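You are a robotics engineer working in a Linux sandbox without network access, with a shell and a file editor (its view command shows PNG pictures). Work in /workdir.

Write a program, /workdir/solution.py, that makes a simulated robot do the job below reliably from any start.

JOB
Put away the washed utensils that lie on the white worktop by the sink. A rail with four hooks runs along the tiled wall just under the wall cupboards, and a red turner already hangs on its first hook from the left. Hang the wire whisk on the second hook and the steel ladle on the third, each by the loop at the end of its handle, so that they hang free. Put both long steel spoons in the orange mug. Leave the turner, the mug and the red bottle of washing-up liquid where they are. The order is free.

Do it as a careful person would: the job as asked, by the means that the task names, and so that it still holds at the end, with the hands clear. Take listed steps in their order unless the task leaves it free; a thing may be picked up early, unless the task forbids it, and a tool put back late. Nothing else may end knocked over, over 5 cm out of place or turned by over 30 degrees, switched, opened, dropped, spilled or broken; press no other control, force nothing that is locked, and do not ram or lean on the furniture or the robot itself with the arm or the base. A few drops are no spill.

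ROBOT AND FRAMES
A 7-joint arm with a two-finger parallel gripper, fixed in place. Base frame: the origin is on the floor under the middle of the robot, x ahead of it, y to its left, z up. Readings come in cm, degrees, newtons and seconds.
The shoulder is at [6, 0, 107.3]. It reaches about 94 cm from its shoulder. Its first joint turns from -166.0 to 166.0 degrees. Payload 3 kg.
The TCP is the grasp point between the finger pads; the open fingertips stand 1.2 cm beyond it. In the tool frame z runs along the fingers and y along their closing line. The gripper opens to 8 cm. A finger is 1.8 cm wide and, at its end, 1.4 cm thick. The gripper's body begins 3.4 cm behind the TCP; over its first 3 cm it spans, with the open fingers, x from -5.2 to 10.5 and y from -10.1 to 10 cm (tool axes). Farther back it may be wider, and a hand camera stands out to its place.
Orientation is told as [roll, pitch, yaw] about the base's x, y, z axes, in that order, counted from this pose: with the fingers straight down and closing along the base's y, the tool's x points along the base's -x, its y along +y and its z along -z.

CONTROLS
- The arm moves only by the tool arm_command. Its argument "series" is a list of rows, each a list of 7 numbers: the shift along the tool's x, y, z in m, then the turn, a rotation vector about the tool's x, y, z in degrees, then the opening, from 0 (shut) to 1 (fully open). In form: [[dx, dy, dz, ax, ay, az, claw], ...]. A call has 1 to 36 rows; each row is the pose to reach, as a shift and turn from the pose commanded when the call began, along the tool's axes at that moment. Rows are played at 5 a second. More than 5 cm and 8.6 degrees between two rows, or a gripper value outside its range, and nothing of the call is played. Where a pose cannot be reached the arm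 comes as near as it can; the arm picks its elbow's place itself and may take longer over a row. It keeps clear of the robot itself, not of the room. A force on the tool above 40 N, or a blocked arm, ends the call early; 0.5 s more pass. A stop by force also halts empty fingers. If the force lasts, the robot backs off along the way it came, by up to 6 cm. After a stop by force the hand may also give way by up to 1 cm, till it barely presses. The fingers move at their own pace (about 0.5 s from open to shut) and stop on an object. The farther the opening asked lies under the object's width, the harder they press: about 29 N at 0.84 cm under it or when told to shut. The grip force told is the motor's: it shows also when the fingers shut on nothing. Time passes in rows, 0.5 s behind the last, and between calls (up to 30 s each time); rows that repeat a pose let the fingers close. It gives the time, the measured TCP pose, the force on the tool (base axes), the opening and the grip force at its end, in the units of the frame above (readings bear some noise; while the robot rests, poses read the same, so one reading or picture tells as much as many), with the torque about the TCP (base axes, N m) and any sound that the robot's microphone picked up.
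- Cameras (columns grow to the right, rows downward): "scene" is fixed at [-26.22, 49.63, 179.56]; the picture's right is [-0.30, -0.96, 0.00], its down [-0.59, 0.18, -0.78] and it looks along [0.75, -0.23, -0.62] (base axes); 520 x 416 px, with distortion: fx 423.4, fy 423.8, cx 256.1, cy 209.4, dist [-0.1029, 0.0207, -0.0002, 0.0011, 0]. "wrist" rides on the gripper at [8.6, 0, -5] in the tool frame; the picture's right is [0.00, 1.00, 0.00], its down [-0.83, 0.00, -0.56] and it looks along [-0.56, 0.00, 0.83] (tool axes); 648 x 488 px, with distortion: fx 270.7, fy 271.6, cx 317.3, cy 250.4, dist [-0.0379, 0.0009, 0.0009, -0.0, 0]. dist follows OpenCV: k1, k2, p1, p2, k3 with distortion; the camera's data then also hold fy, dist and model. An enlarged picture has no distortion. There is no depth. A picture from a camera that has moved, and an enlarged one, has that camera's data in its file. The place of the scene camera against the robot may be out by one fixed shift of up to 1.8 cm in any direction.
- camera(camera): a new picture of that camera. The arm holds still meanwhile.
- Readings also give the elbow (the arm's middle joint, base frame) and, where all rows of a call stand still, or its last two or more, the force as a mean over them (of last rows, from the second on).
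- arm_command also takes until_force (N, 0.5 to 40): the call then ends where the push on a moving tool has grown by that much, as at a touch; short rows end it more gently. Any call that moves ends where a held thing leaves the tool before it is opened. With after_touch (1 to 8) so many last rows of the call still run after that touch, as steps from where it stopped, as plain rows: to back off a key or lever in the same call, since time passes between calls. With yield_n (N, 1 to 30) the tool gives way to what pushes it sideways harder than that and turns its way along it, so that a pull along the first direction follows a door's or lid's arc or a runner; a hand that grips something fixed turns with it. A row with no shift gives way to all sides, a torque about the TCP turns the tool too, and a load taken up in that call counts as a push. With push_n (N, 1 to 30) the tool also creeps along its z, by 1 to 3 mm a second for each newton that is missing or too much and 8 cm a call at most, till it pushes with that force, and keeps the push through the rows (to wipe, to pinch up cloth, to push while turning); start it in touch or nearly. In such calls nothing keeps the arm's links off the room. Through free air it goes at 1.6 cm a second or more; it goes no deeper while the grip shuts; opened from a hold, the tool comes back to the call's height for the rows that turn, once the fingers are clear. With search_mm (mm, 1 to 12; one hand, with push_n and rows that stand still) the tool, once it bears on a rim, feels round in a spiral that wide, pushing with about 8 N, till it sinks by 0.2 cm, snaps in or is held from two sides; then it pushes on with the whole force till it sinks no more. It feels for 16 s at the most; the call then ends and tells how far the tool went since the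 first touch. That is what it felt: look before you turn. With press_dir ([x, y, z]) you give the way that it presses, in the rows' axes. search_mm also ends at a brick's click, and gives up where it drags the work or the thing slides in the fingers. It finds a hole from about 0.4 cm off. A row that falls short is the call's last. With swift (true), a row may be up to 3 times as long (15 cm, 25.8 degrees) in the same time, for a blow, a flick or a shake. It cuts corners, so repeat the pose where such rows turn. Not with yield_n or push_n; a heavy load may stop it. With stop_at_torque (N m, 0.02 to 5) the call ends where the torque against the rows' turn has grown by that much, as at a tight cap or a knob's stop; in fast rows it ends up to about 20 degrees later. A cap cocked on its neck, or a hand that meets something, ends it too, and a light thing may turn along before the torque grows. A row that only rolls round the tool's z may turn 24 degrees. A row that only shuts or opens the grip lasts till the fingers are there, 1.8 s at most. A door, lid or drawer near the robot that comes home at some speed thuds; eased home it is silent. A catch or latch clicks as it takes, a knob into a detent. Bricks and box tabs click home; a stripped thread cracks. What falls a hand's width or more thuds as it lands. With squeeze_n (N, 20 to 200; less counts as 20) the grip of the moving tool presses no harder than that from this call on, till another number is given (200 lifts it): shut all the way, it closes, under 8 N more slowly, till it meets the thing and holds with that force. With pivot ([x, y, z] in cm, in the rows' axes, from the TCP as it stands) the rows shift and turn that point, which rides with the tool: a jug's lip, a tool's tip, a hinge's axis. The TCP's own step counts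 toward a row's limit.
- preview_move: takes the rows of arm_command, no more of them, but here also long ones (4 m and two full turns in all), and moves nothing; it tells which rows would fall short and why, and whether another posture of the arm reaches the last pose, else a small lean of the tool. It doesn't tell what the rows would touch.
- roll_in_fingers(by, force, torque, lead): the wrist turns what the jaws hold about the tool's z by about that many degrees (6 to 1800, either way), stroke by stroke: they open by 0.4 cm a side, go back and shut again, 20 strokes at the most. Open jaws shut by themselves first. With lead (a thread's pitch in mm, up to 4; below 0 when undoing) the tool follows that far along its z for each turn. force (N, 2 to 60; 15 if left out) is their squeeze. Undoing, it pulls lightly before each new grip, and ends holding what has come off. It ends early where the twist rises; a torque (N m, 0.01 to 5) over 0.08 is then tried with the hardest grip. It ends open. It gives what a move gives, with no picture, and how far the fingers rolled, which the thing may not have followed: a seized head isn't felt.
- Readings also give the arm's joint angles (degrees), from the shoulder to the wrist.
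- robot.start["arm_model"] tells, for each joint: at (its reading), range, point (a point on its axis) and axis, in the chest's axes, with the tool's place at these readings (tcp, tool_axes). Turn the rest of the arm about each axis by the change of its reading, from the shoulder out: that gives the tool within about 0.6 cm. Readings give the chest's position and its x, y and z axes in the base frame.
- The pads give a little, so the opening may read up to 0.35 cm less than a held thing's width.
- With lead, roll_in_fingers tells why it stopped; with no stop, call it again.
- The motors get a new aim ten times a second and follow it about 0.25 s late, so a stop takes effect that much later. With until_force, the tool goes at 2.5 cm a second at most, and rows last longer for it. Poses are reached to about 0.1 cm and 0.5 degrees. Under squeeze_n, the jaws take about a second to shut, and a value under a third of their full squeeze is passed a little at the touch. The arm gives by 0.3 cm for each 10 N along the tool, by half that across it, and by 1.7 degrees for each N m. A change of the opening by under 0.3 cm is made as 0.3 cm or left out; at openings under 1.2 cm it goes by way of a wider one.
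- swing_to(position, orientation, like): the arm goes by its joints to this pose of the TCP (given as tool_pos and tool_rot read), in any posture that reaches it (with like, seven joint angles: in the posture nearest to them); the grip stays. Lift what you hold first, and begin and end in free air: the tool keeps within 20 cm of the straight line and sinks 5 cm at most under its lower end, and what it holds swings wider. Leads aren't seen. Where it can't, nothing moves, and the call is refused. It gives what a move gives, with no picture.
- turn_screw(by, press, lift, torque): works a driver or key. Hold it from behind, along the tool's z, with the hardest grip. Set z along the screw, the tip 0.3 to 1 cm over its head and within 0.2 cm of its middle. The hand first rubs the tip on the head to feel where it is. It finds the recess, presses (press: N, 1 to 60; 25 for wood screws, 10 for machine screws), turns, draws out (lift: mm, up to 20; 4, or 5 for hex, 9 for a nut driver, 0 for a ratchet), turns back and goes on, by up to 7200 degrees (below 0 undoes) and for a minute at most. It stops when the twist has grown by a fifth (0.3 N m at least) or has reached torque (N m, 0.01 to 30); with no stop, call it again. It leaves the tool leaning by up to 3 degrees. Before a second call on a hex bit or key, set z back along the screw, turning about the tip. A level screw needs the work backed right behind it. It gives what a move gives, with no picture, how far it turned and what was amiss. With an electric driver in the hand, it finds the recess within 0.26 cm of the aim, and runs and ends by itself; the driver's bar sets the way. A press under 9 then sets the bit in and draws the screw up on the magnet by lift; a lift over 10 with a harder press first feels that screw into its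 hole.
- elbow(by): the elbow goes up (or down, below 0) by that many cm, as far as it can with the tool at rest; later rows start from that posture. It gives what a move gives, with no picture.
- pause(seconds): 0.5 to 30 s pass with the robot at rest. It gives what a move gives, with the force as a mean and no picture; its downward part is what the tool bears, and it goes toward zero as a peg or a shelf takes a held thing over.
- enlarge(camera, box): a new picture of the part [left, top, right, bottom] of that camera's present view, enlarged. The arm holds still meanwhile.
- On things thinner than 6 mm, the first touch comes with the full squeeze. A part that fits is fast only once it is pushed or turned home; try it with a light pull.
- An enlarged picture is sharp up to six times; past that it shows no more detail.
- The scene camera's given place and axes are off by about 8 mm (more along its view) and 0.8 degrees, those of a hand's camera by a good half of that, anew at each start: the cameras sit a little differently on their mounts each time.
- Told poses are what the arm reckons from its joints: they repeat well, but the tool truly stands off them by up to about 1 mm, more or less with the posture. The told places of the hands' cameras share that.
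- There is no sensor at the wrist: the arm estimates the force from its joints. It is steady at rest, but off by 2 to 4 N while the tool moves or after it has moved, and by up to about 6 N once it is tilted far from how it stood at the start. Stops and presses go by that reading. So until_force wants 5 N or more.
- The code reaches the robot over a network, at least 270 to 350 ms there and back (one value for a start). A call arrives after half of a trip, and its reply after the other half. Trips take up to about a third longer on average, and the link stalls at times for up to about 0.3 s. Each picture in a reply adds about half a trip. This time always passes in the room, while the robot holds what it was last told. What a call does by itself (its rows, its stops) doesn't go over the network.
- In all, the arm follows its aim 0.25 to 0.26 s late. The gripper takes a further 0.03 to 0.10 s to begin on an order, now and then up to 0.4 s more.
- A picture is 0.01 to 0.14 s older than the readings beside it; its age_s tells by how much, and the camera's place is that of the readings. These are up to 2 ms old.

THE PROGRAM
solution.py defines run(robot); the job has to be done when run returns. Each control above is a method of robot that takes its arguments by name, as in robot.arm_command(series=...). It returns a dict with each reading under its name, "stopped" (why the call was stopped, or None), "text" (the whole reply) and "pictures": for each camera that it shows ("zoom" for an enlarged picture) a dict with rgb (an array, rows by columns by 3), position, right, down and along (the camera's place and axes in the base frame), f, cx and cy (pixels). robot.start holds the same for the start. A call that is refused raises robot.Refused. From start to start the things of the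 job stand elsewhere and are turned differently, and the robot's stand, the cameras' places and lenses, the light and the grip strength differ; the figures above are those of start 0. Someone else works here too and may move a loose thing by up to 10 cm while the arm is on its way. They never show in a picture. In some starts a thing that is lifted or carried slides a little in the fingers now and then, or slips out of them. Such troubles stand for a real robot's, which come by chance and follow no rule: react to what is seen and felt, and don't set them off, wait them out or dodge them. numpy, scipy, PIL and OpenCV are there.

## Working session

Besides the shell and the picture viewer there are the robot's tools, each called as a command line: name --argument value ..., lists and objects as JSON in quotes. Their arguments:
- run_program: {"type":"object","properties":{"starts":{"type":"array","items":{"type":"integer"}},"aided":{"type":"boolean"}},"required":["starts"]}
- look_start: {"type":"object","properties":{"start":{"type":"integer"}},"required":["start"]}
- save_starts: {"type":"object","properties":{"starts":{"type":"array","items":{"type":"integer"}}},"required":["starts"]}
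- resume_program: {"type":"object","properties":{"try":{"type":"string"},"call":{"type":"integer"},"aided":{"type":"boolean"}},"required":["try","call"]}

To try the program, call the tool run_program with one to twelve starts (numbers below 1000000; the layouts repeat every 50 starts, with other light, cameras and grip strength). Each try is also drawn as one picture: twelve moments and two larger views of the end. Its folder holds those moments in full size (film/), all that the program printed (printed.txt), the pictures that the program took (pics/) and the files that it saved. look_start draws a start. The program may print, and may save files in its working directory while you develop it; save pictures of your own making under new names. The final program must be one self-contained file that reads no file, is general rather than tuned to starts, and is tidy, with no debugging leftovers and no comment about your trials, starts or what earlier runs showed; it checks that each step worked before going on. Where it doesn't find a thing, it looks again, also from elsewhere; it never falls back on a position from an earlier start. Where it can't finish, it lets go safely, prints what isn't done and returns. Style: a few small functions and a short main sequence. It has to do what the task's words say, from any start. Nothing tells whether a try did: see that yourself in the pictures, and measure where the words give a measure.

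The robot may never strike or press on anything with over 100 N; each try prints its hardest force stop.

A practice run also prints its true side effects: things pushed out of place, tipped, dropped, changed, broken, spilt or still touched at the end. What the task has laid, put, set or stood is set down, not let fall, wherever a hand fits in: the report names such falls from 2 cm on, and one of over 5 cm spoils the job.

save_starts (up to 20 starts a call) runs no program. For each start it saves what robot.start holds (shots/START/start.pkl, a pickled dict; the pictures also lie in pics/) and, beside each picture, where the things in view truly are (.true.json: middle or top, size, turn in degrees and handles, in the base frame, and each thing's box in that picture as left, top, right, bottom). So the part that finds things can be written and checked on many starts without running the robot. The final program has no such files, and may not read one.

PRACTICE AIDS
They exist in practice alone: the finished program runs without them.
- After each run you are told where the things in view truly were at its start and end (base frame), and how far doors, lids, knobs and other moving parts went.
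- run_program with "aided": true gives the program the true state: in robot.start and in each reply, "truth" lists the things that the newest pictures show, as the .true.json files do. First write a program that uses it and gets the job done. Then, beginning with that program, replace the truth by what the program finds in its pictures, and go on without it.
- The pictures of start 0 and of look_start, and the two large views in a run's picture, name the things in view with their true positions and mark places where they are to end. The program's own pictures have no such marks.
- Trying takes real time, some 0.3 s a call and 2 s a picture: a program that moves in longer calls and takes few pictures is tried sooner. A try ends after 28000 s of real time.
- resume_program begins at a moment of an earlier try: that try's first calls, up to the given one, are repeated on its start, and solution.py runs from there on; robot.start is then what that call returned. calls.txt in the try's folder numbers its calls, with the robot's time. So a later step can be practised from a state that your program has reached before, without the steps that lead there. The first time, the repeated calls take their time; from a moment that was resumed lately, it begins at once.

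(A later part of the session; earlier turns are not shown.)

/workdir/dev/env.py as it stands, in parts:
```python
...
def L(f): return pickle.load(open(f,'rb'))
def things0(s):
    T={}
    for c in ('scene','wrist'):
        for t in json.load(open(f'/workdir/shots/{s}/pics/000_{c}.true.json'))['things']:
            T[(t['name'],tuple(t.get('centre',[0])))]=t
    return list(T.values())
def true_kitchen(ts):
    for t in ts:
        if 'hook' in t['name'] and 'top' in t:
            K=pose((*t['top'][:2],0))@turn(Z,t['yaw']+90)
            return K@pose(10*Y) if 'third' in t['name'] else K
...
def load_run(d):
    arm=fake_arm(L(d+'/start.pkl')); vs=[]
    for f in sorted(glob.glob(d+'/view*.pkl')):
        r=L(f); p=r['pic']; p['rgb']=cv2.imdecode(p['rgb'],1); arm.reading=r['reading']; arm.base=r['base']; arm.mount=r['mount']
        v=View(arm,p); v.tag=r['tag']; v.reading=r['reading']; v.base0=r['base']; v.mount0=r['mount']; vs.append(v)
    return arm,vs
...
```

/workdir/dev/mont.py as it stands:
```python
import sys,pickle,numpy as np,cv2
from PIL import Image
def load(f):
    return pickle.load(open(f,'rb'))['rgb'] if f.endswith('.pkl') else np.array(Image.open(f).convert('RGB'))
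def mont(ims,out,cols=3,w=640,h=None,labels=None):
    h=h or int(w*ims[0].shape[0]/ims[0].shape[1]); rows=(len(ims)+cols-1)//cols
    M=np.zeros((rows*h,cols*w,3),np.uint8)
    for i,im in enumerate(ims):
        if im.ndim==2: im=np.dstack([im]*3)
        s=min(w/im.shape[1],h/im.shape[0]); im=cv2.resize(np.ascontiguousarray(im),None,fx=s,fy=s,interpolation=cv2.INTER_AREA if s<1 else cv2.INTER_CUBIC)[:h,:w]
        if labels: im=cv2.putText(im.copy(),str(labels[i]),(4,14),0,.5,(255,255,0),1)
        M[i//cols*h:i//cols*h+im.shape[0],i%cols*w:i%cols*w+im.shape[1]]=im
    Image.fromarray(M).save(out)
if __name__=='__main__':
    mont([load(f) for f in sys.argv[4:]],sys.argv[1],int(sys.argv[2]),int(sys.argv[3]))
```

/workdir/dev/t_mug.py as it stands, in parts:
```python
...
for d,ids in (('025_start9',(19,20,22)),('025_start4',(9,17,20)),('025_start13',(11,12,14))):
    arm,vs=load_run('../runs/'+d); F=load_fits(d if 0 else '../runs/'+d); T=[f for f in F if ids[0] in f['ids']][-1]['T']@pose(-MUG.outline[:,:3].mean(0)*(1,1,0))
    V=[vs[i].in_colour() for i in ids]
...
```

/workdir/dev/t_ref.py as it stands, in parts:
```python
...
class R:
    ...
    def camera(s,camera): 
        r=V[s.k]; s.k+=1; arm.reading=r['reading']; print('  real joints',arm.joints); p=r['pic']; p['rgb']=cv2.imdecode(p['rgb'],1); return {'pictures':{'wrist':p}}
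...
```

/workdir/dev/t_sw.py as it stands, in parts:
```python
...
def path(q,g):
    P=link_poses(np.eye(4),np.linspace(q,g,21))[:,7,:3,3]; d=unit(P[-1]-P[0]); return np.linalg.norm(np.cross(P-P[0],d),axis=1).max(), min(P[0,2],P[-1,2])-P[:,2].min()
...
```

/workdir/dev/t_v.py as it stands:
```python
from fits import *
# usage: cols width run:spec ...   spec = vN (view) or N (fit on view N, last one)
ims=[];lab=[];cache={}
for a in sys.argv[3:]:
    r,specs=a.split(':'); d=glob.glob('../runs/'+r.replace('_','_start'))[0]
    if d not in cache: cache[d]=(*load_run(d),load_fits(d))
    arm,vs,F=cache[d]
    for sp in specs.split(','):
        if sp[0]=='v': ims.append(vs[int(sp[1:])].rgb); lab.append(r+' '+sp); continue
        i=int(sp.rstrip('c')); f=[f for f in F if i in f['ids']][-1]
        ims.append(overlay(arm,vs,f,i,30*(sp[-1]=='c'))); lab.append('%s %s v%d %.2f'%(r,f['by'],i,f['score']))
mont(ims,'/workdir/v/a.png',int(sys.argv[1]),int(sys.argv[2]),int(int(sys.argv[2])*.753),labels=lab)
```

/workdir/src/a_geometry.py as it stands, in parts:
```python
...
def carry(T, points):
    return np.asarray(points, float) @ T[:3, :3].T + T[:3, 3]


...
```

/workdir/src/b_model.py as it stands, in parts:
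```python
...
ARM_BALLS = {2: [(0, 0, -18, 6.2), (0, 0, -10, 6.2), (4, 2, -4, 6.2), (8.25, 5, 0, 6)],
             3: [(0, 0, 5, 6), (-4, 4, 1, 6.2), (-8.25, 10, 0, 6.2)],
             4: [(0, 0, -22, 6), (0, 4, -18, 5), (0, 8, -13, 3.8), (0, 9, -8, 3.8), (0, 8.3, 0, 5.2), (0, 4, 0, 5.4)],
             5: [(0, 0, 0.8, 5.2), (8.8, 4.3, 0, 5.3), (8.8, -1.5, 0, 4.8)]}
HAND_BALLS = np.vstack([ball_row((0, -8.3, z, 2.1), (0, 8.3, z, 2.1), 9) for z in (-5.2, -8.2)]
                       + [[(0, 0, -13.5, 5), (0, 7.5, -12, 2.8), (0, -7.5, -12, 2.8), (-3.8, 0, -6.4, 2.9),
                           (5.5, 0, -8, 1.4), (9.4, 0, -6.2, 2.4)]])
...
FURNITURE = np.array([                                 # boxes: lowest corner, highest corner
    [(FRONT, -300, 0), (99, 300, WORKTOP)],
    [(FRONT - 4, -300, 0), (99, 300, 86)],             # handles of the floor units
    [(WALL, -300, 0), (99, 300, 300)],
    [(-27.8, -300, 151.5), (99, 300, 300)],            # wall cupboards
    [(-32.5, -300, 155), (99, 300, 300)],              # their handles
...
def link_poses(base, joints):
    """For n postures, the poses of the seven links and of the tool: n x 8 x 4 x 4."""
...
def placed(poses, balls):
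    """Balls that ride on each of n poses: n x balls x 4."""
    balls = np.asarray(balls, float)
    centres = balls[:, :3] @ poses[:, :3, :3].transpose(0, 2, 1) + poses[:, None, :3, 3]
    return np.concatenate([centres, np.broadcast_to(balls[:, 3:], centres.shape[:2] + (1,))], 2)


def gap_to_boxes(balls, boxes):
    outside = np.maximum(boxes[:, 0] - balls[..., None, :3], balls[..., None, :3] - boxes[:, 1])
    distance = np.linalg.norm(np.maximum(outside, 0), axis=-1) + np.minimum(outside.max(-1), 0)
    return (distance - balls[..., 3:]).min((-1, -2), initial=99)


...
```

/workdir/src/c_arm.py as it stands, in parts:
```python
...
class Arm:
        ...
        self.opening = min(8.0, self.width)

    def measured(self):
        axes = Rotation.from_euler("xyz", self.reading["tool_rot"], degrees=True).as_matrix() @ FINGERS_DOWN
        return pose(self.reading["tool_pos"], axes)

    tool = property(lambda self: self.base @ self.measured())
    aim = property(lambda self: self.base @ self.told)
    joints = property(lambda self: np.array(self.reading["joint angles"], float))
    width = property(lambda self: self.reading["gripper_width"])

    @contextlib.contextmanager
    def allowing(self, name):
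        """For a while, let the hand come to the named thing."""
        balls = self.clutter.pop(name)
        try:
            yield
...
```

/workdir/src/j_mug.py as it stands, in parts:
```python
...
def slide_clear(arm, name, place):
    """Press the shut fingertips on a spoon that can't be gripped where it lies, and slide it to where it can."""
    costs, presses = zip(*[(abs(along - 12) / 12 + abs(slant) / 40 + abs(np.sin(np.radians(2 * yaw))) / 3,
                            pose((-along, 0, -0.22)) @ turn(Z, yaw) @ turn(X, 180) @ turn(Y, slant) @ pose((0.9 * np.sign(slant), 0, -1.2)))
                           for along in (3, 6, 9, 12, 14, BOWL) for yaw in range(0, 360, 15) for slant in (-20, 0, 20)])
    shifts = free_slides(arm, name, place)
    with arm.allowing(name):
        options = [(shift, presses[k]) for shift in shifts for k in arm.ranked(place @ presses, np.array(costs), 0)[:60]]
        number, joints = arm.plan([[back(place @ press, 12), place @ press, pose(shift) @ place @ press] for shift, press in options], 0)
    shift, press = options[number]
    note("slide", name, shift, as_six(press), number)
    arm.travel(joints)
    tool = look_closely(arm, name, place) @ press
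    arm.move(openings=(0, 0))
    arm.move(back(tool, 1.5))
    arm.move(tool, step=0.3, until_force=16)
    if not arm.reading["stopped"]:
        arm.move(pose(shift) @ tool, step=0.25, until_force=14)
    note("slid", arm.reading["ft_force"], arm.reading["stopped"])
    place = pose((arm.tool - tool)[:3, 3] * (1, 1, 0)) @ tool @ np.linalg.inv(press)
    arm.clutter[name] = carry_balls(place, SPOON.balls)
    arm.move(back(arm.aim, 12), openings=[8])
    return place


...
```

View /workdir/runs/026_start64/film.png

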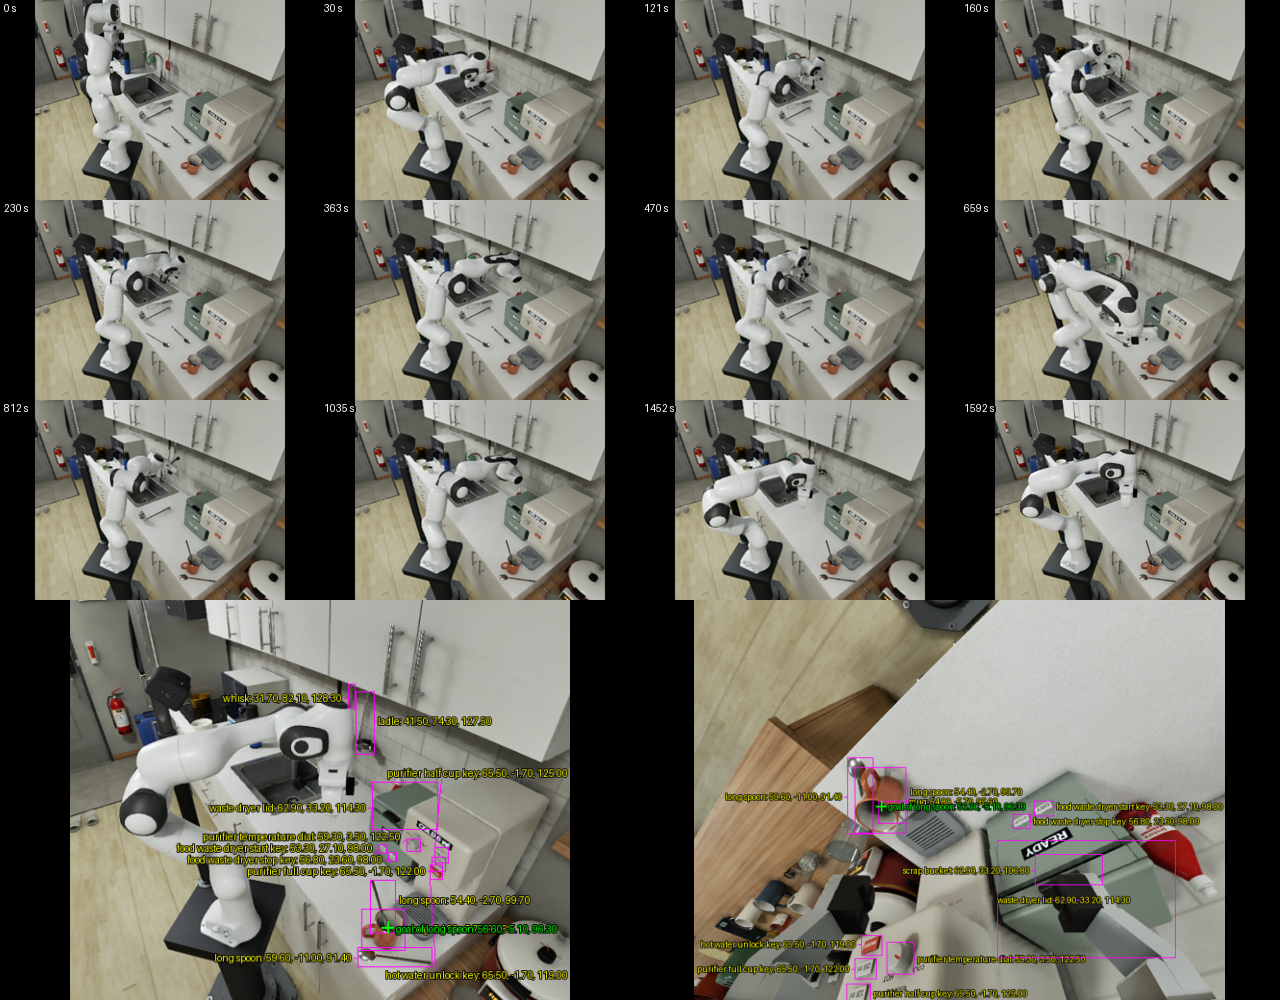

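```bash
cd /workdir/dev && cat > t_gap.py <<'EOF'
from env import *
d=glob.glob('../runs/'+sys.argv[1].replace('_','_start'))[0]
arm,vs=load_run(d)
box=FURNITURE[13:15]
for i,v in enumerate(vs):
    q=np.array(v.reading['joint angles']); links=link_poses(v.base0,q)
    g={k:float(gap_to_boxes(placed(links[:,k],b),box)[0]) for k,b in ARM_BALLS.items()}
    g['hand']=float(gap_to_boxes(placed(links[:,7],HAND_BALLS),box)[0])
    if min(g.values())<8: print(i,v.tag,v.reading['time_s'],{k:round(x,1) for k,x in g.items()},links[0,7,:3,3],links[0,7,:3,2],v.reading['ft_force'])
EOF
python t_gap.py 026_64; python - <<'EOF'
import sys; sys.path.insert(0,'/workdir/dev')
from env import *
for s in (0,14):
    ts=things0(s); K=true_kitchen(ts)
    for t in ts:
        if 'dryer' in t['name'] or 'bucket' in t['name']:
            print({k:(v if k not in('centre','top') else carry(np.linalg.inv(K),v)) for k,v in t.items() if k!='box'})
EOF
```

```text
13 find_hook 238.1 {2: 38.8, 3: 30.7, 4: 14.9, 5: 5.9, 'hand': 16.1} [ -5.55 -19.54 136.19] [0.48 0.71 0.51] [-2.9, -0.8, -3.5]
40 look_closely 588.4 {2: 49.9, 3: 41.9, 4: 15.9, 5: 7.8, 'hand': 1.6} [-34.11 -43.35 104.33] [ 0.01 -0.04 -1.  ] [0.5, -0.7, 0.6]
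41 look_closely 590.9 {2: 48.3, 3: 36.7, 4: 13.4, 5: 4.3, 'hand': 1.0} [-33.89 -43.58  96.32] [ 0.01 -0.04 -1.  ] [-0.5, 0.6, 1.3]
42 see_held 600.1 {2: 50.0, 3: 42.2, 4: 16.0, 5: 8.2, 'hand': 1.3} [-33.87 -43.7  105.24] [ 0.01 -0.04 -1.  ] [0.0, -0.2, 0.1]
48 look_closely 687.2 {2: 53.2, 3: 48.8, 4: 21.7, 5: 13.4, 'hand': 7.6} [-40.65 -41.55 104.21] [ 0.01 -0.04 -1.  ] [0.9, -1.2, 0.6]
49 look_closely 689.4 {2: 51.3, 3: 43.3, 4: 19.6, 5: 11.0, 'hand': 7.1} [-40.4  -41.86  96.24] [ 0.01 -0.04 -1.  ] [-0.1, 0.0, 1.9]
50 see_held 698.7 {2: 53.2, 3: 48.8, 4: 21.5, 5: 13.5, 'hand': 6.9} [-40.22 -42.07 105.35] [ 0.01 -0.04 -1.  ] [0.1, 0.1, -1.2]
74 find_hook 1130.5 {2: 38.4, 3: 30.2, 4: 14.9, 5: 6.0, 'hand': 16.2} [ -5.47 -19.45 136.12] [0.49 0.71 0.51] [-1.6, -0.2, -2.9]
99 find_hook 1555.3 {2: 38.2, 3: 30.0, 4: 14.9, 5: 5.9, 'hand': 16.1} [ -5.49 -19.52 136.1 ] [0.49 0.71 0.51] [-2.5, -0.1, -2.4]
```

```bash
cd /workdir && sed -n 255,290p runs/026_start64/calls.txt | tr '\n' ';'; printf 'def run(robot):\n    print(robot.start["time_s"])\n' > solution.py
```

```text
255 583.8 s swing_to;256 585.3 s swing_to;257 586.8 s swing_to;258 588.4 s swing_to;259 588.7 s enlarge;260 590.9 s arm_command;261 591.2 s enlarge;262 592.6 s arm_command;263 595.1 s arm_command;264 596.7 s arm_command;265 598.1 s arm_command;266 600.1 s arm_command;267 600.5 s enlarge;268 609.8 s swing_to;269 611.2 s swing_to;270 612.6 s swing_to;271 614.1 s swing_to;272 615.6 s swing_to;273 617.1 s swing_to;274 618.6 s swing_to;275 620.0 s swing_to;276 620.3 s enlarge;277 621.3 s enlarge;278 624.2 s arm_command;279 630.6 s arm_command;280 632.5 s arm_command;281 634.9 s arm_command;282 636.8 s swing_to;283 638.1 s swing_to;284 638.4 s enlarge;285 640.5 s swing_to;286 641.8 s swing_to;287 642.2 s enlarge;288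 659.0 s swing_to;289 660.6 s swing_to;290 662.2 s swing_to;
```

resume_program --try "026_start64" --call 277

```text
start 64: the program ran to its end; ended at 622 s after 0 calls; force stops 0; side effects: bar spoon is still touched; picture: runs/027_start64/film.png
truly, at the start (base frame, cm): long spoon middle [46.1, 21.5, 91.2], turned -135.0 degrees; mug middle [54.8, -5.7, 95.6], turned -161.0 degrees; whisk middle [24.4, 52.7, 93.7], turned -137.0 degrees; ladle middle [24.0, 39.6, 95.4], turned -135.0 degrees; long spoon middle [30.8, 13.0, 91.2], turned -116.0 degrees
truly, at the end (base frame, cm): long spoon middle [40.8, -16.0, 110.4], turned 124.0 degrees; mug middle [54.8, -5.7, 95.6], turned -161.0 degrees; whisk middle [31.7, 82.1, 128.3], turned -39.0 degrees; ladle middle [24.0, 39.6, 95.4], turned -135.0 degrees; long spoon middle [30.8, 13.0, 91.2], turned -116.0 degrees; purifier temperature dial middle [59.3, 3.5, 122.5], turned to -0.0 degrees (shut 0.0, open 120.0); hot water unlock key middle [65.5, -1.7, 119.0], slid to -0.0 (shut 0.0, open 0.2); purifier full cup key middle [65.5, -1.7, 122.0], slid to -0.0 (shut 0.0, open 0.2); purifier half cup key middle [65.5, -1.7, 125.0], slid to -0.0 (shut 0.0, open 0.2); food waste dryer stop key middle [56.8, 23.6, 98.0], slid to -0.0 (shut 0.0, open 0.2); food waste dryer start key middle [53.3, 27.1, 98.0], slid to -0.0 (shut 0.0, open 0.2)
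truly, parts that move: food waste dryer start key slides from 0 (shut) to 2 (open) mm: -0 at the start, -0 to -0 on the way, -0 at the end; waste dryer lid turns from 0 (shut) to 95 (open) degrees: -0 at the start, -0 to -0 on the way, -0 at the end; food waste dryer stop key slides from 0 (shut) to 2 (open) mm: -0 at the start, -0 to -0 on the way, -0 at the end; purifier temperature dial turns from 0 (shut) to 120 (open) degrees: -0 at the start, -0 to -0 on the way, -0 at the end; purifier half cup key slides from 0 (shut) to 2 (open) mm: -0 at the start, -0 to -0 on the way, -0 at the end; purifier full cup key slides from 0 (shut) to 2 (open) mm: -0 at the start, -0 to -0 on the way, -0 at the end; hot water unlock key slides from 0 (shut) to 2 (open) mm: -0 at the start, -0 to -0 on the way, -0 at the end; tap spout turns from 0 (shut) to 60 (open) degrees: 0 at the start, 0 to 0 on the way, 0 at the end
621.3
```

```bash
cd /workdir && python - <<'EOF'
import cv2,glob,numpy as np
fs=sorted(glob.glob('runs/026_start64/film/*.png'))
im=cv2.imread(fs[0]); print(im.shape)
h,w=im.shape[:2]
out=[cv2.resize(cv2.imread(f)[int(h*.38):int(h*.68),int(w*.55):int(w*.85)],(400,320),interpolation=cv2.INTER_CUBIC) for f in fs[4:]]
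cv2.imwrite('v/a.png',np.vstack([np.hstack(out[:4]),np.hstack(out[4:])]))
EOF
```

```text
(400, 640, 3)
```

View /workdir/v/a.png

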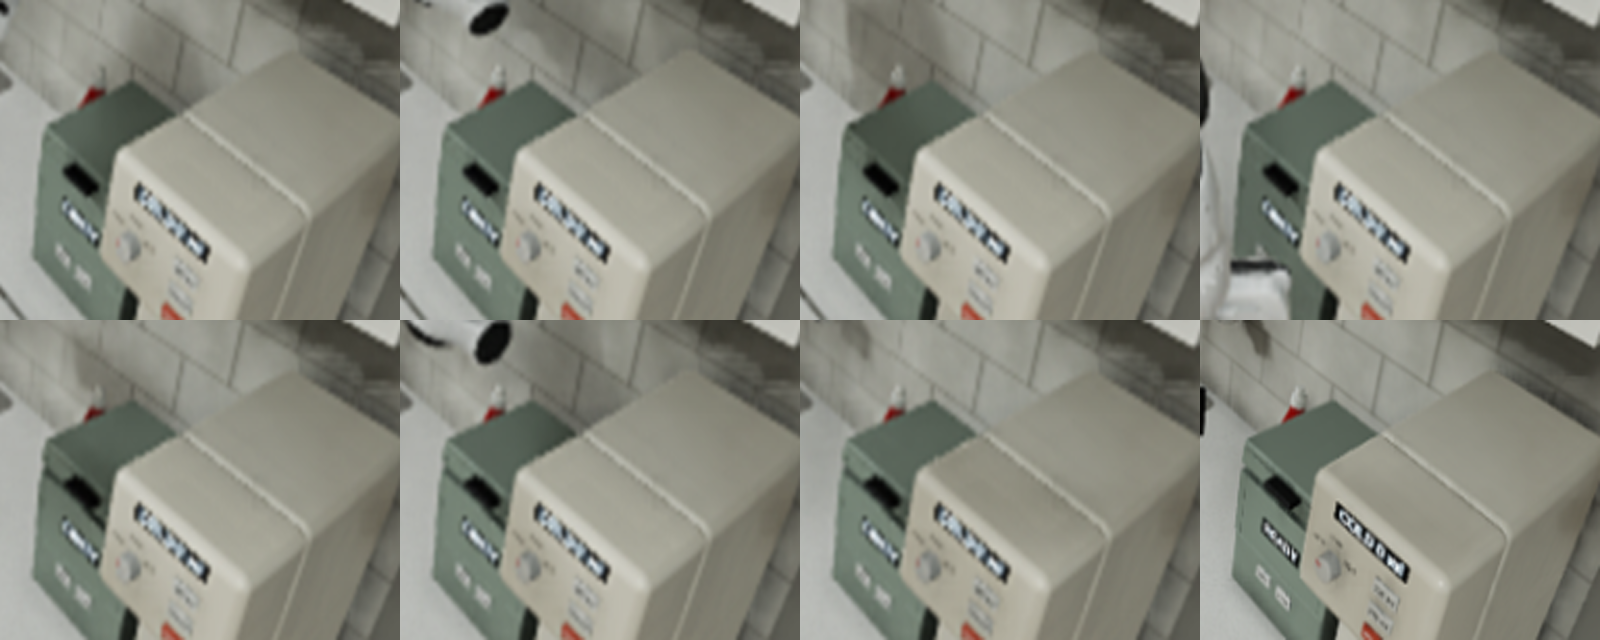

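```bash
cd /workdir && cut -c1-150 runs/026_start55/log.txt | grep -v "planned\|spot " | head -62; echo; cut -c1-150 runs/026_start50/log.txt | grep -v "planned\|spot " | sed -n 20,75p
```

```text
[89/177] hook ladle 0.55 [ -0.08  -9.41 142.3 ] [5, 6]
[110/200] close ladle 0.71 [-0.67  0.22  0.06  0.05 -0.    0.5 ] 7
[113/204] close ladle 0.66 [ 0.36  0.18 -0.03 -0.05  0.   -0.55] 8
[118/208] down [ 0.01 -0.02 -0.    0.1   0.    0.01] [-0.4, -2.9, 2.3] None
[120/210] grip 1.18 37.00
[123/218] held ladle 1.00 [ 0.15  0.19 -0.    0.    0.    0.21] 1.18 9
[123/218] plan 0 [array([ 83., -62.,  48.]), array([ 83., -62.,  48.])] [ 45.83  19.02  -1.38  89.19 100.32  90.27  92.06]
[149/257] held ladle 0.60 [ 0.05 -0.05 -0.    0.   -0.   -0.06] 1.18 10
[149/258] held ladle 0.81 [-0.   -0.04 -0.36  0.   -1.07  0.  ] 1.18 10
[158/274] lowered 0 [-0.25  0.9   0.03] [1.3, 0.6, 4.2] stopped in row 20: the force on the tool changed by as much as was asked; the commanded pose n
[158/276] held ladle 0.75 [-0.01 -0.01 -0.   -0.   -0.    1.42] 1.18 11
[161/279] swung [1.7, -0.6, 1.9] None
[183/311] hangs ladle 0.69 [ 0.35 -0.37  0.47 -0.   -0.3  -0.51] 12
[249/404] hook whisk 0.70 [ -0.18   0.49 142.34] [13, 14]
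[268/431] close whisk 0.62 [-0.11  0.66 -0.01 -0.03 -0.    0.45] 15
[284/452] close whisk 0.84 [-0.35 -0.94 -0.03  0.03 -0.   -0.39] 17
[284/455] loop 0.47 [-43.8  -12.01  92.38] 16.40 [16, 18]
[293/467] close whisk 0.70 [  0.23   0.35  -0.51 -16.48  -0.23   1.01] 19
[296/470] close whisk 0.64 [ -0.06  -0.08   0.02 -16.39  -0.04  -0.26] 20
[300/475] down [-0.01  0.04 -0.02  0.19 -0.11 -0.07] [1.8, -2.7, 1.5] None
[302/477] grip 1.96 37.50
[305/486] held whisk 0.59 [-0.22  0.3  -0.    0.    0.   -0.02] 1.94 21
[305/486] held whisk 0.91 [ 0.2   0.19 -0.28 -0.    5.09  0.38] 1.94 21
[305/486] plan 1 [array([-86., -39.,   6.]), array([-67., -73., -18.])] [  74.7     6.22    4.07  100.09 -112.95   72.54 -142.11]
[320/512] held whisk 0.64 [ 0.01 -0.04 -0.    0.    0.   -1.03] 1.96 22
[327/527] hook again 0.44 [ 0.19 -0.3  -0.01] [23, 24, 25]
[327/529] held whisk 0.70 [ 0.2   0.01  0.    0.   -0.   -0.02] 1.96 26
[333/537] lowered 0 [-1.4   0.04  1.  ] [0.2, -2.2, -1.1] None
[337/543] tug [-2.45 -0.6   0.56] [2.6, -0.9, -1.3] None
[339/547] held whisk 0.86 [ 0.   -0.05 -0.   -0.    0.   -0.63] 1.94 27
[344/555] lowered 0.30 [-1.51  0.27  1.02] [3.2, 0.1, -1.4] None
[347/562] tug [-2.59 -0.34  0.61] [1.4, -0.9, -1.2] None
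[349/566] held whisk 0.82 [ 0.03  0.   -0.    0.    0.    0.04] 1.94 28
[354/574] lowered -0.30 [-1.26 -0.24  1.  ] [2.3, -0.7, -2.6] None
[358/580] tug [-2.3  -0.88  0.56] [1.4, -2.1, -1.2] None
[359/585] held whisk 0.77 [ 0.09  0.02  0.    0.   -0.   -0.71] 1.94 29
[365/593] lowered 0.60 [-1.7   0.51  1.03] [2.0, -0.1, -2.5] None
[368/599] tug [-2.73 -0.05  0.58] [2.0, -0.3, -1.4] None
[370/604] held whisk 0.71 [ 0.01  0.01  0.    0.   -0.    0.5 ] 1.94 30
[375/614] lowered -0.60 [-1.1  -0.52  1.01] [1.9, -2.1, -2.2] None
[379/620] tug [-2.15 -1.07  0.54] [2.6, -0.4, -3.6] None
[380/625] held whisk 0.71 [ 0.03 -0.17  0.   -0.    0.    0.64] 1.93 31
[385/634] lowered 1 [-1.88  0.9   1.05] [0.6, 0.6, -1.6] None
[389/641] tug [-2.94  0.29  0.63] [1.0, -0.1, -2.4] None
[391/645] held whisk 0.74 [-0.01  0.12  0.    0.   -0.   -1.18] 1.93 32
[396/653] lowered -1 [-1.08 -1.18  1.35] [1.7, -8.5, 1.1] None
[400/659] tug [-1.92 -1.4   0.54] [0.7, 0.2, -2.4] None
[404/666] FAILED the whisk's loop would not go over its hook
[406/671] lay down whisk [-22.   -26.    91.98   0.     4.1    0.  ]
[506/835] hook ladle 0.51 [ -0.27 -10.27 142.47] [38, 39]
[506/835] FAILED the arm can't get there
[615/1007] hook ladle 0.43 [ -0.75  -9.88 142.78] [44, 45]
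[615/1007] FAILED the arm can't get there
[716/1165] hook whisk 0.65 [ -0.23   0.41 142.41] [51, 52]
[729/1182] close whisk 0.63 [ 0.91  1.64  0.07 -0.19  0.    2.62] 53
[745/1203] close whisk 0.73 [-1.42 -2.34 -0.1   0.7  -0.   -9.81] 55
[745/1207] loop 0.22 [-48.95 -26.08  92.04] -34.21 [54, 56]
[745/1207] FAILED the whisk's loop can't be made out
[802/1293] close second spoon 0.97 [-0.27 -0.04 -0.01  0.02  0.   -0.72] 61
[804/1297] close second spoon 0.85 [-0.52 -0.07 -0.01  0.   -0.   -0.18] 62
[808/1301] down [ 0.02 -0.06 -0.    0.01 -0.1   0.17] [1.9, -2.0, -1.0] None
[810/1304] grip 0.74 36.50

[334/509] close whisk 0.80 [ -0.13  -0.    -0.01 -47.24   0.01   0.01] 20
[338/514] down [ 0.05 -0.02 -0.   -0.06 -0.24 -0.18] [-2.2, -0.9, -0.5] None
[340/517] grip 1.98 29.10
[343/523] held whisk 0.77 [-0.12  0.08  0.   -0.   -0.    0.26] 1.98 21
[343/524] plan 1 [array([-91., -28.,  19.]), array([-65., -73.,  -2.])] [  60.5     6.77    0.25  103.74 -140.97   71.99 -149.45]
[363/563] held whisk 0.66 [-0.12  0.03  0.   -0.    0.   -0.12] 1.94 22
[369/577] hook again 0.68 [ 0.05 -0.26  0.05] [23, 24, 25]
[369/580] held whisk 0.84 [-0.01  0.06  0.    0.    0.   -0.52] 1.94 26
[375/589] lowered 0 [-1.32  0.05  0.98] [0.1, 1.3, 0.3] None
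[377/593] tug [-1.57  0.02  0.96] [1.7, 5.0, 0.6] stopped in row 6: the force on the tool changed by as much as was asked; the commanded pose now lies
[383/605] swung [-1.2, 4.5, 2.5] None
[395/625] hangs whisk 0.79 [-0.1   2.05 -0.84  0.    0.28  1.47] 27
[431/689] close first spoon 0.80 [-0.65 -0.09 -0.01  0.01  0.   -0.26] 28
[433/693] close first spoon 0.76 [ 0.08  0.    0.   -0.    0.    0.22] 29
[437/698] down [ 0.   -0.03 -0.07 -0.01 -0.04  0.03] [-0.6, -2.7, 0.7] None
[438/701] grip 0.76 29.00
[442/705] FAILED the arm stopped: stopped in row 5: the held thing left the tool; the commanded pose is now the measured one
[526/837] hook ladle 0.47 [ -0.11  -9.82 142.59] [35, 36]
[526/837] FAILED the arm can't get there
[610/961] hook ladle 0.40 [  0.01  -9.77 142.49] [41, 42]
[610/961] FAILED the arm can't get there
[675/1066] close first spoon 0.77 [ 0.32 -0.06  0.01  0.   -0.   -0.07] 48
[677/1070] close first spoon 0.92 [-0.05 -0.08 -0.    0.01 -0.   -0.43] 49
[681/1074] down [-0.02 -0.02 -0.02  0.   -0.1   0.09] [0.6, -1.8, 0.1] None
[683/1076] grip 0.76 28.70
[684/1079] FAILED the arm stopped: stopped in row 3: the held thing left the tool; the commanded pose is now the measured one
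[756/1178] close first spoon 0.81 [-0.41 -0.02 -0.01  0.01 -0.   -0.48] 54
[759/1181] close first spoon 0.83 [-0.3   0.05 -0.01  0.   -0.   -0.07] 55
[763/1185] down [-0.03  0.04  0.03  0.   -0.1   0.02] [1.0, -3.0, 0.1] None
[764/1188] grip 0.72 29.00
[768/1195] held first spoon 0.77 [-0.03 -0.31  0.   -0.    0.   -0.51] 0.72 56
[768/1196] mug plan (225, 24, 60) 14 [  19.29  -11.71  -19.    127.73  -33.61   35.86 -130.12]
[797/1251] held first spoon 0.78 [ 0.04  0.18  0.    0.   -0.    0.25] 0.72 57
[797/1254] close mug 0.84 [ 0.18 -0.09  0.    0.   -0.    1.58] 58
[808/1268] lowered -0.04 [-0.9, 1.9, 1.1] None 0.72
[830/1301] stands 1.14 -137.39 [-0.51  0.04  0.19 -0.    2.47  0.41] 59
[842/1319] close second spoon 0.77 [-0.16  0.09 -0.    0.   -0.   -0.1 ] 60
[844/1322] close second spoon 0.91 [-0.06 -0.07 -0.    0.01 -0.   -0.4 ] 61
[848/1327] down [-0.02 -0.03 -0.03  0.1  -0.   -0.05] [0.4, -0.9, -1.4] None
[850/1329] grip 0.76 29.60
[853/1333] FAILED the arm stopped: stopped in row 3: the held thing left the tool; the commanded pose is now the measured one
[925/1448] close second spoon 0.77 [-0.59 -0.03 -0.01  0.   -0.   -0.23] 67
[927/1451] close second spoon 0.89 [ 0.19 -0.12  0.    0.01 -0.   -0.36] 68
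[931/1455] down [-0.01 -0.01 -0.02 -0.2   0.   -0.1 ] [0.1, 0.6, 0.5] None
[933/1457] grip 0.76 28.60
[936/1463] held second spoon 1.41 [-0.03 -0.22  0.    0.   -0.   -0.13] 0.76 69
[936/1464] mug plan (210, 24, 60) 2 [  -5.04   -5.31   10.02  119.36  -34.57   46.33 -112.21]
[944/1477] held second spoon 1.03 [ 0.12  0.14  0.   -0.   -0.    0.11] 0.76 70
[944/1479] close mug 0.79 [ 0.18 -0.19  0.    0.   -0.    2.58] 71
[954/1494] lowered -0.02 [-0.6, 0.9, 0.0] None 0.76
[972/1517] stands 1.05 -139.58 [ 0.35 -0.45  1.44 -0.    0.31  1.57] 72
[1008/1559] hook ladle 0.48 [ -0.5   -9.85 142.4 ] [73, 74]
[1008/1559] FAILED the arm can't get there
[1088/1682] hook ladle 0.41 [ -0.06  -9.83 142.6 ] [79, 80]
[1088/1682] FAILED the arm can't get there
[1177/1815] hook whisk 1.04 [ -0.02   0.16 142.5 ] [86, 87]
```

```bash
cd /workdir/dev && python t_v.py 4 420 026_55:13,14,16c,18c,21,22,23,24,25,26,27,v33
```

```text
(no output)
```

View /workdir/v/a.png

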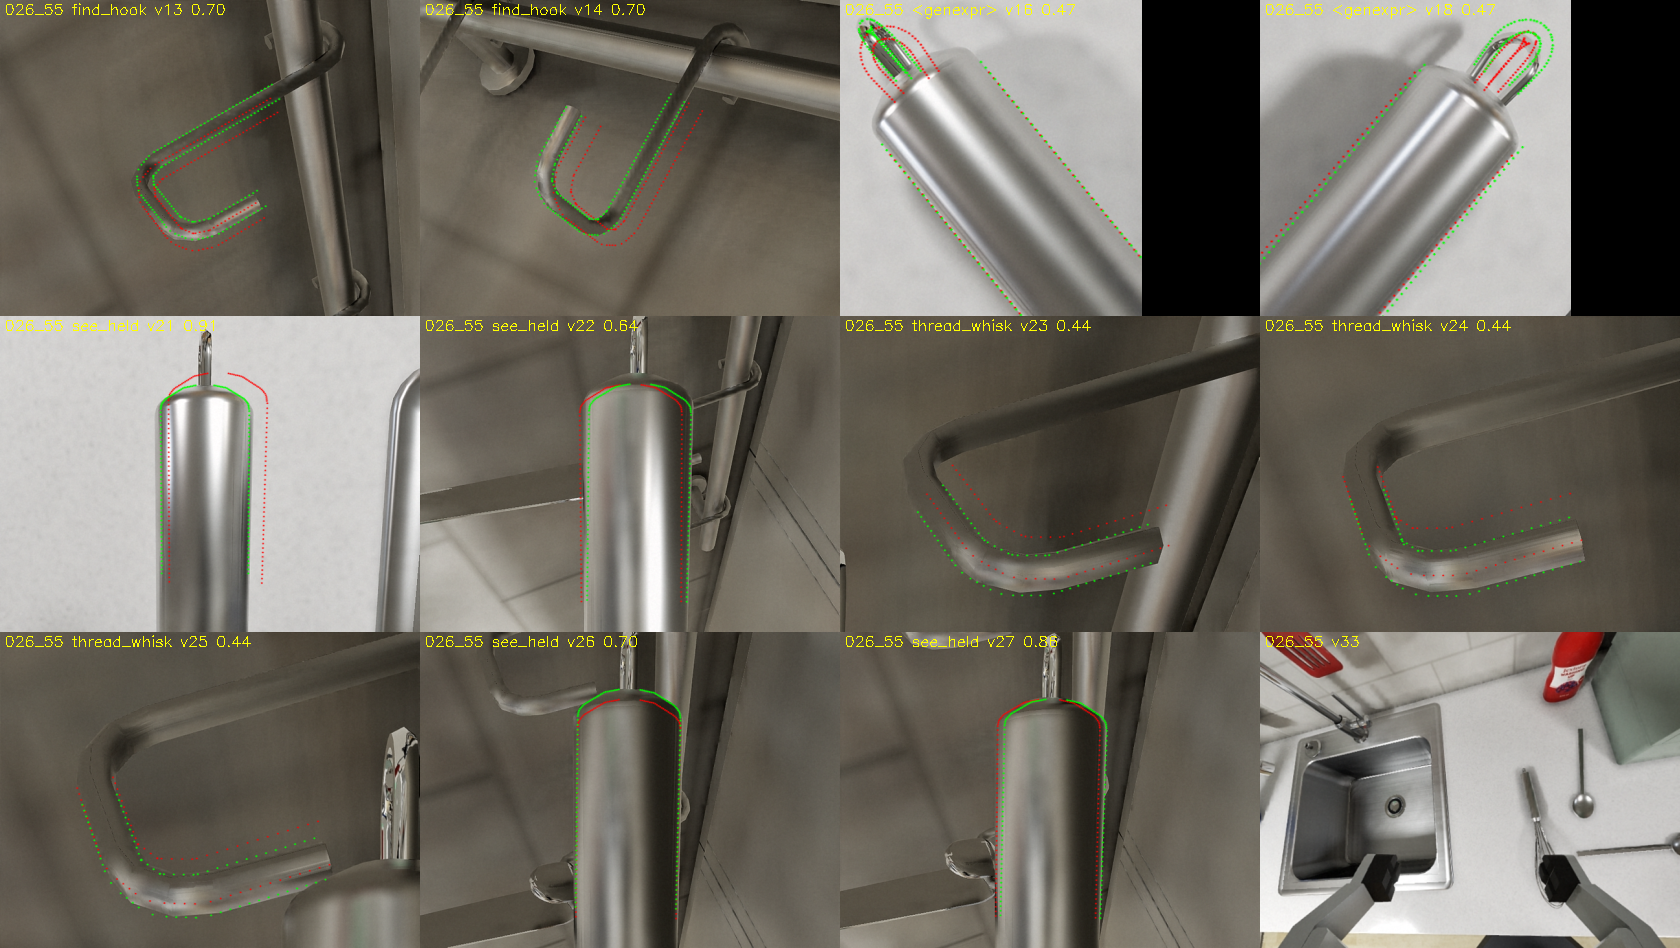

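```bash
cd /workdir && awk '$2>420 && $2<445' runs/026_start50/calls.txt | tr '\n' ';'; echo; grep -v "spot \|hook ladle" runs/026_start50/log.txt | sed -n '/hangs whisk/,/left the tool/p' | cut -c1-200 | head; grep "spot.*spoon" runs/026_start50/log.txt | head -12; cd dev; python - <<'EOF'
from env import *
import os
for d in sorted(glob.glob('../runs/0*')):
    fs=sorted(glob.glob(d+'/view*.pkl'))
    if not fs: continue
    rs=[L(f) for f in fs]
    print(os.path.basename(d),len(rs),'truth' in rs[-1]['reading'],sum(r['tag']=='see_held' for r in rs),end=' | ')
EOF
```

```text
221 420.2 s swing_to;222 421.5 s swing_to;223 422.8 s swing_to;224 424.2 s swing_to;225 425.6 s swing_to;226 427.1 s swing_to;227 429.3 s swing_to;228 430.7 s swing_to;229 431.0 s enlarge;230 432.8 s arm_command;231 433.1 s enlarge;232 434.5 s arm_command;233 436.9 s arm_command;234 438.5 s arm_command;235 439.9 s arm_command;236 441.5 s arm_command;237 442.8 s arm_command;238 444.2 s arm_command;
[395/625] hangs whisk 0.79 [-0.1   2.05 -0.84  0.    0.28  1.47] 27
[395/625] planned 2 1.35 1 [ 38.15  15.42 -39.22 106.58   8.39  62.41  97.77]
[395/625] planned 1 0.77 0 [  85.38  -10.24  -76.95  124.75  -12.08   60.52 -186.25]
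[395/626] planned 2 1.35 1 [ 34.29  14.65 -34.92 106.62   6.87  62.26  98.78]
[395/626] planned 2 1.35 1 [ 37.08  15.19 -38.02 106.59   7.95  62.36  98.06]
[431/689] close first spoon 0.80 [-0.65 -0.09 -0.01  0.01  0.   -0.26] 28
[433/693] close first spoon 0.76 [ 0.08  0.    0.   -0.    0.    0.22] 29
[437/698] down [ 0.   -0.03 -0.07 -0.01 -0.04  0.03] [-0.6, -2.7, 0.7] None
[438/701] grip 0.76 29.00
[442/705] FAILED the arm stopped: stopped in row 5: the held thing left the tool; the commanded pose is now the measured one
[23/83] spot first spoon 0.92 [-33.89 -54.73] 18.25
[23/93] spot second spoon 0.75 [-37.97 -48.53] -23.59
[462/751] spot first spoon 0.96 [-33.86 -52.84] 33.21
[462/755] spot second spoon 0.71 [-38.48 -48.51] -22.34
[549/886] spot first spoon 0.90 [-33.24 -52.71] 32.76
[549/892] spot second spoon 0.75 [-38.39 -48.48] -23.10
[632/1009] spot first spoon 0.74 [-38.41 -48.6 ] -22.72
[632/1014] spot second spoon 0.41 [-24.06 -91.84] -3.02
[717/1132] spot first spoon 1.01 [-33.6 -52.8] 32.84
[717/1136] spot second spoon 0.83 [-38.39 -48.57] -22.39
[889/1405] spot second spoon 0.77 [-38.14 -48.79] -22.70
[889/1409] spot first spoon 0.37 [-40.39 -93.54] -96.38
007_start10 22 True 0 | 007_start18 3 True 0 | 007_start2 22 True 0 | 007_start7 22 True 0 | 008_start10 12 True 0 | 008_start2 14 True 0 | 008_start7 14 True 0 | 009_start0 13 True 0 | 009_start1 12 True 0 | 009_start6 4 True 0 | 012_start0 10 True 0 | 012_start1 7 True 0 | 012_start3 7 True 0 | 013_start3 24 True 0 | 013_start5 36 True 0 | 014_start16 32 True 7 | 014_start4 34 True 7 | 014_start6 1 True 0 | 015_start16 5 True 0 | 015_start18 20 True 3 | 015_start6 17 True 2 | 021_start10 28 True 5 | 021_start16 28 True 5 | 021_start18 27 True 4 | 021_start6 31 True 6 | 022_start10 30 True 6 | 022_start16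 30 True 6 | 022_start24 32 True 6 | 023_start19 11 True 0 | 024_start19 20 True 0 | 025_start13 24 True 4 | 025_start4 21 True 4 | 025_start9 23 True 4 | 026_start50 112 False 10 | 026_start52 56 False 10 | 026_start55 126 False 16 | 026_start61 113 False 10 | 026_start62 110 False 10 | 026_start64 105 False 10 | 
```

```bash
cd /workdir/dev && python t_v.py 4 420 026_50:28,29,48,49,54,55,56,57,60,61,68,69
```

```text
(no output)
```

View /workdir/v/a.png

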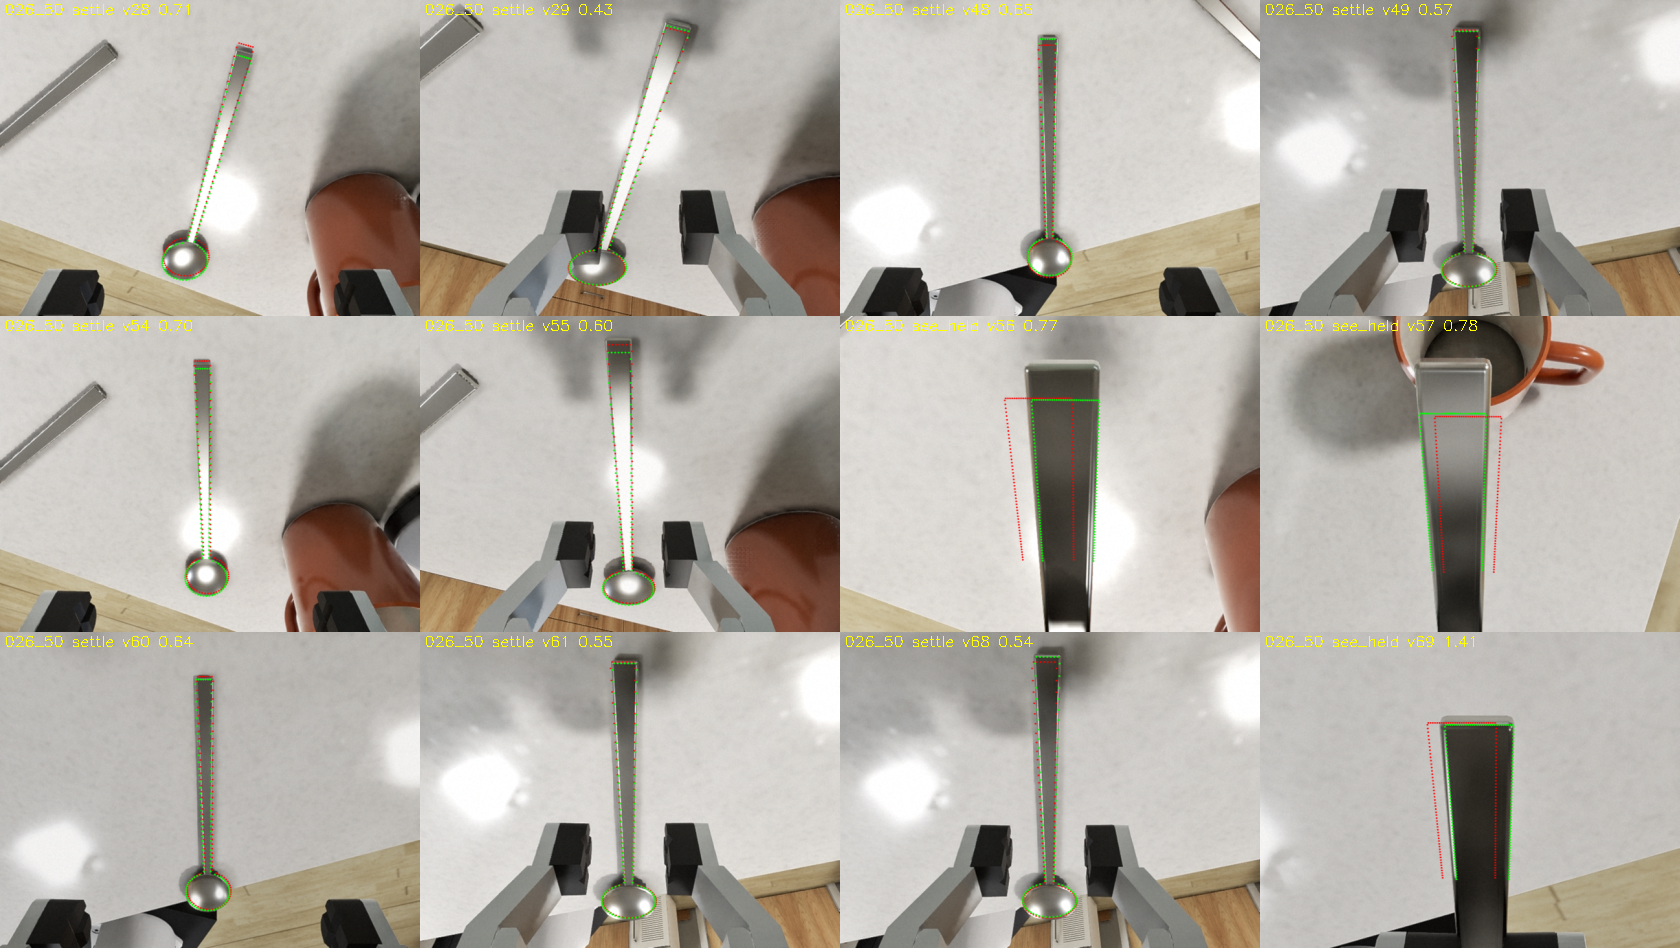

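```bash
cd /workdir && cat > dev/r1.py <<'EOF'
import numpy as np, cv2
def run(robot):
    EXTRA=0.0
    def show(tag,r):
        print(tag,r['time_s'],r['tool_pos'],r['tool_rot'],r['ft_force'],r['gripper_width'],r['grip_force'],r['stopped'])
        for t in r.get('truth',[]):
            if 'spoon' in t['name']: print('    ',{k:v for k,v in t.items() if k!='box'})
    def pic(n):
        r=robot.enlarge(camera='wrist',box=[216,200,432,363]); cv2.imwrite('z%s.png'%n,r['pictures']['zoom']['rgb'][...,::-1]); show(n,r)
    o=2.62/8
    r=robot.arm_command(series=[[0,0,(0.04+EXTRA/100)*k/6,0,0,0,o] for k in range(1,7)],until_force=10); show('down',r); pic('a')
    r=robot.arm_command(series=[[0,0,0,0,0,0,0]]*3); show('shut',r); pic('b')
    r=robot.arm_command(series=[[0,0,-0.02*k/3,0,0,0,0] for k in range(1,4)]); show('lift',r); pic('c')
    r=robot.arm_command(series=[[0,0,-0.11*k/6,0,0,0,0] for k in range(1,7)]); show('lift',r); pic('d')
    r=robot.camera(camera='wrist'); show('raw',r); cv2.imwrite('ze.png',r['pictures']['wrist']['rgb'][...,::-1])
    r=robot.enlarge(camera='wrist',box=[236,366,398,488]); cv2.imwrite('zf.png',r['pictures']['zoom']['rgb'][...,::-1])
EOF
cp dev/r1.py solution.py; cd dev; python - <<'EOF'
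from env import *
import collections
c=collections.Counter()
for s in range(40):
    for t in things0(s):
        if any(k in t['name'] for k in('spoon','whisk','ladle','mug')) and 'size' in t: c[(t['name'],tuple(t['size']))]+=1
print(c)
EOF
```

```text
Counter({('long spoon', (4.0, 20.9, 0.8)): 80, ('mug', (11.9, 8.0, 9.2)): 40, ('whisk', (28.9, 5.6, 5.3)): 40, ('ladle', (30.9, 8.2, 8.7)): 40})
```

resume_program --try "026_start50" --call 232 --aided true

```text
start 50: the program crashed; ended at 437 s after 2 calls; force stops 0; side effects: none; picture: runs/028_start50/film.png
truly, at the start (base frame, cm): long spoon middle [64.1, -4.2, 91.2], turned 153.0 degrees; mug middle [74.0, -10.1, 95.6], turned -127.0 degrees; whisk middle [47.9, 41.2, 93.7], turned -130.0 degrees; ladle middle [45.3, 25.5, 95.4], turned -135.0 degrees; long spoon middle [51.9, 2.8, 91.2], turned 112.0 degrees
truly, at the end (base frame, cm): long spoon middle [64.1, -4.2, 91.2], turned 153.0 degrees; mug middle [74.0, -10.1, 95.6], turned -127.0 degrees; whisk middle [52.9, 68.0, 128.3], turned -40.0 degrees; ladle middle [62.8, 60.4, 127.5], turned 112.0 degrees; long spoon middle [51.9, 2.8, 91.2], turned 112.0 degrees; food waste dryer start key middle [74.5, 13.0, 98.0], slid to -0.0 (shut 0.0, open 0.2); food waste dryer middle [84.1, 19.1, 101.0], turned -45.0 degrees; waste dryer lid middle [84.0, 18.9, 113.8], turned to -0.0 degrees (shut 0.0, open 95.0); purifier temperature dial middle [80.5, -10.7, 122.5], turned to -0.0 degrees (shut 0.0, open 120.0); hot water unlock key middle [86.7, -15.8, 119.0], slid to -0.0 (shut 0.0, open 0.2); purifier full cup key middle [86.7, -15.8, 122.0], slid to -0.0 (shut 0.0, open 0.2); washing-up liquid middle [78.5, 38.9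, 102.2], turned -45.0 degrees; purifier half cup key middle [86.7, -15.8, 125.0], slid to -0.0 (shut 0.0, open 0.2)
truly, parts that move: tap spout turns from 0 (shut) to 60 (open) degrees: 0 at the start, 0 to 0 on the way, 0 at the end; waste dryer lid turns from 0 (shut) to 95 (open) degrees: -0 at the start, -0 to -0 on the way, -0 at the end; food waste dryer start key slides from 0 (shut) to 2 (open) mm: -0 at the start, -0 to -0 on the way, -0 at the end; purifier temperature dial turns from 0 (shut) to 120 (open) degrees: -0 at the start, -0 to -0 on the way, -0 at the end; purifier half cup key slides from 0 (shut) to 2 (open) mm: -0 at the start, -0 to -0 on the way, -0 at the end; purifier full cup key slides from 0 (shut) to 2 (open) mm: -0 at the start, -0 to -0 on the way, -0 at the end; hot water unlock key slides from 0 (shut) to 2 (open) mm: -0 at the start, -0 to -0 on the way, -0 at the end; food waste dryer stop key slides from 0 (shut) to 2 (open) mm: -0 at the start, -0 to -0 on the way, -0 at the end
down 436.9 [66.46, 0.54, 92.35] [-0.3, -2.4, -101.9] [-0.6, -2.7, 0.7] 2.66 0.0 None
     {'name': 'long spoon', 'centre': [64.1, -4.2, 91.2], 'size': [4.0, 20.9, 0.8], 'yaw': 153.0, 'tilt': 1, 'foot_top_z': [90.6, 91.9]}
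     {'name': 'long spoon', 'centre': [51.9, 2.8, 91.2], 'size': [4.0, 20.9, 0.8], 'yaw': 112.0, 'tilt': 1, 'foot_top_z': [90.6, 91.9]}
Traceback (most recent call last):
  File "solution.py", line 11, in run
    r=robot.arm_command(series=[[0,0,(0.04+EXTRA/100)*k/6,0,0,0,o] for k in range(1,7)],until_force=10); show('down',r); pic('a')
                                                                                                                         ~~~^^^^^
  File "solution.py", line 9, in pic
    r=robot.enlarge(camera='wrist',box=[216,200,432,363]); cv2.imwrite('z%s.png'%n,r['pictures']['zoom']['rgb'][...,::-1]); show(n,r)
                                                                                                                            ~~~~^^^^^
  File "solution.py", line 5, in show
    print(tag,r['time_s'],r['tool_pos'],r['tool_rot'],r['ft_force'],r['gripper_width'],r['grip_force'],r['stopped'])
              ~^^^^^^^^^^
KeyError: 'time_s'
```

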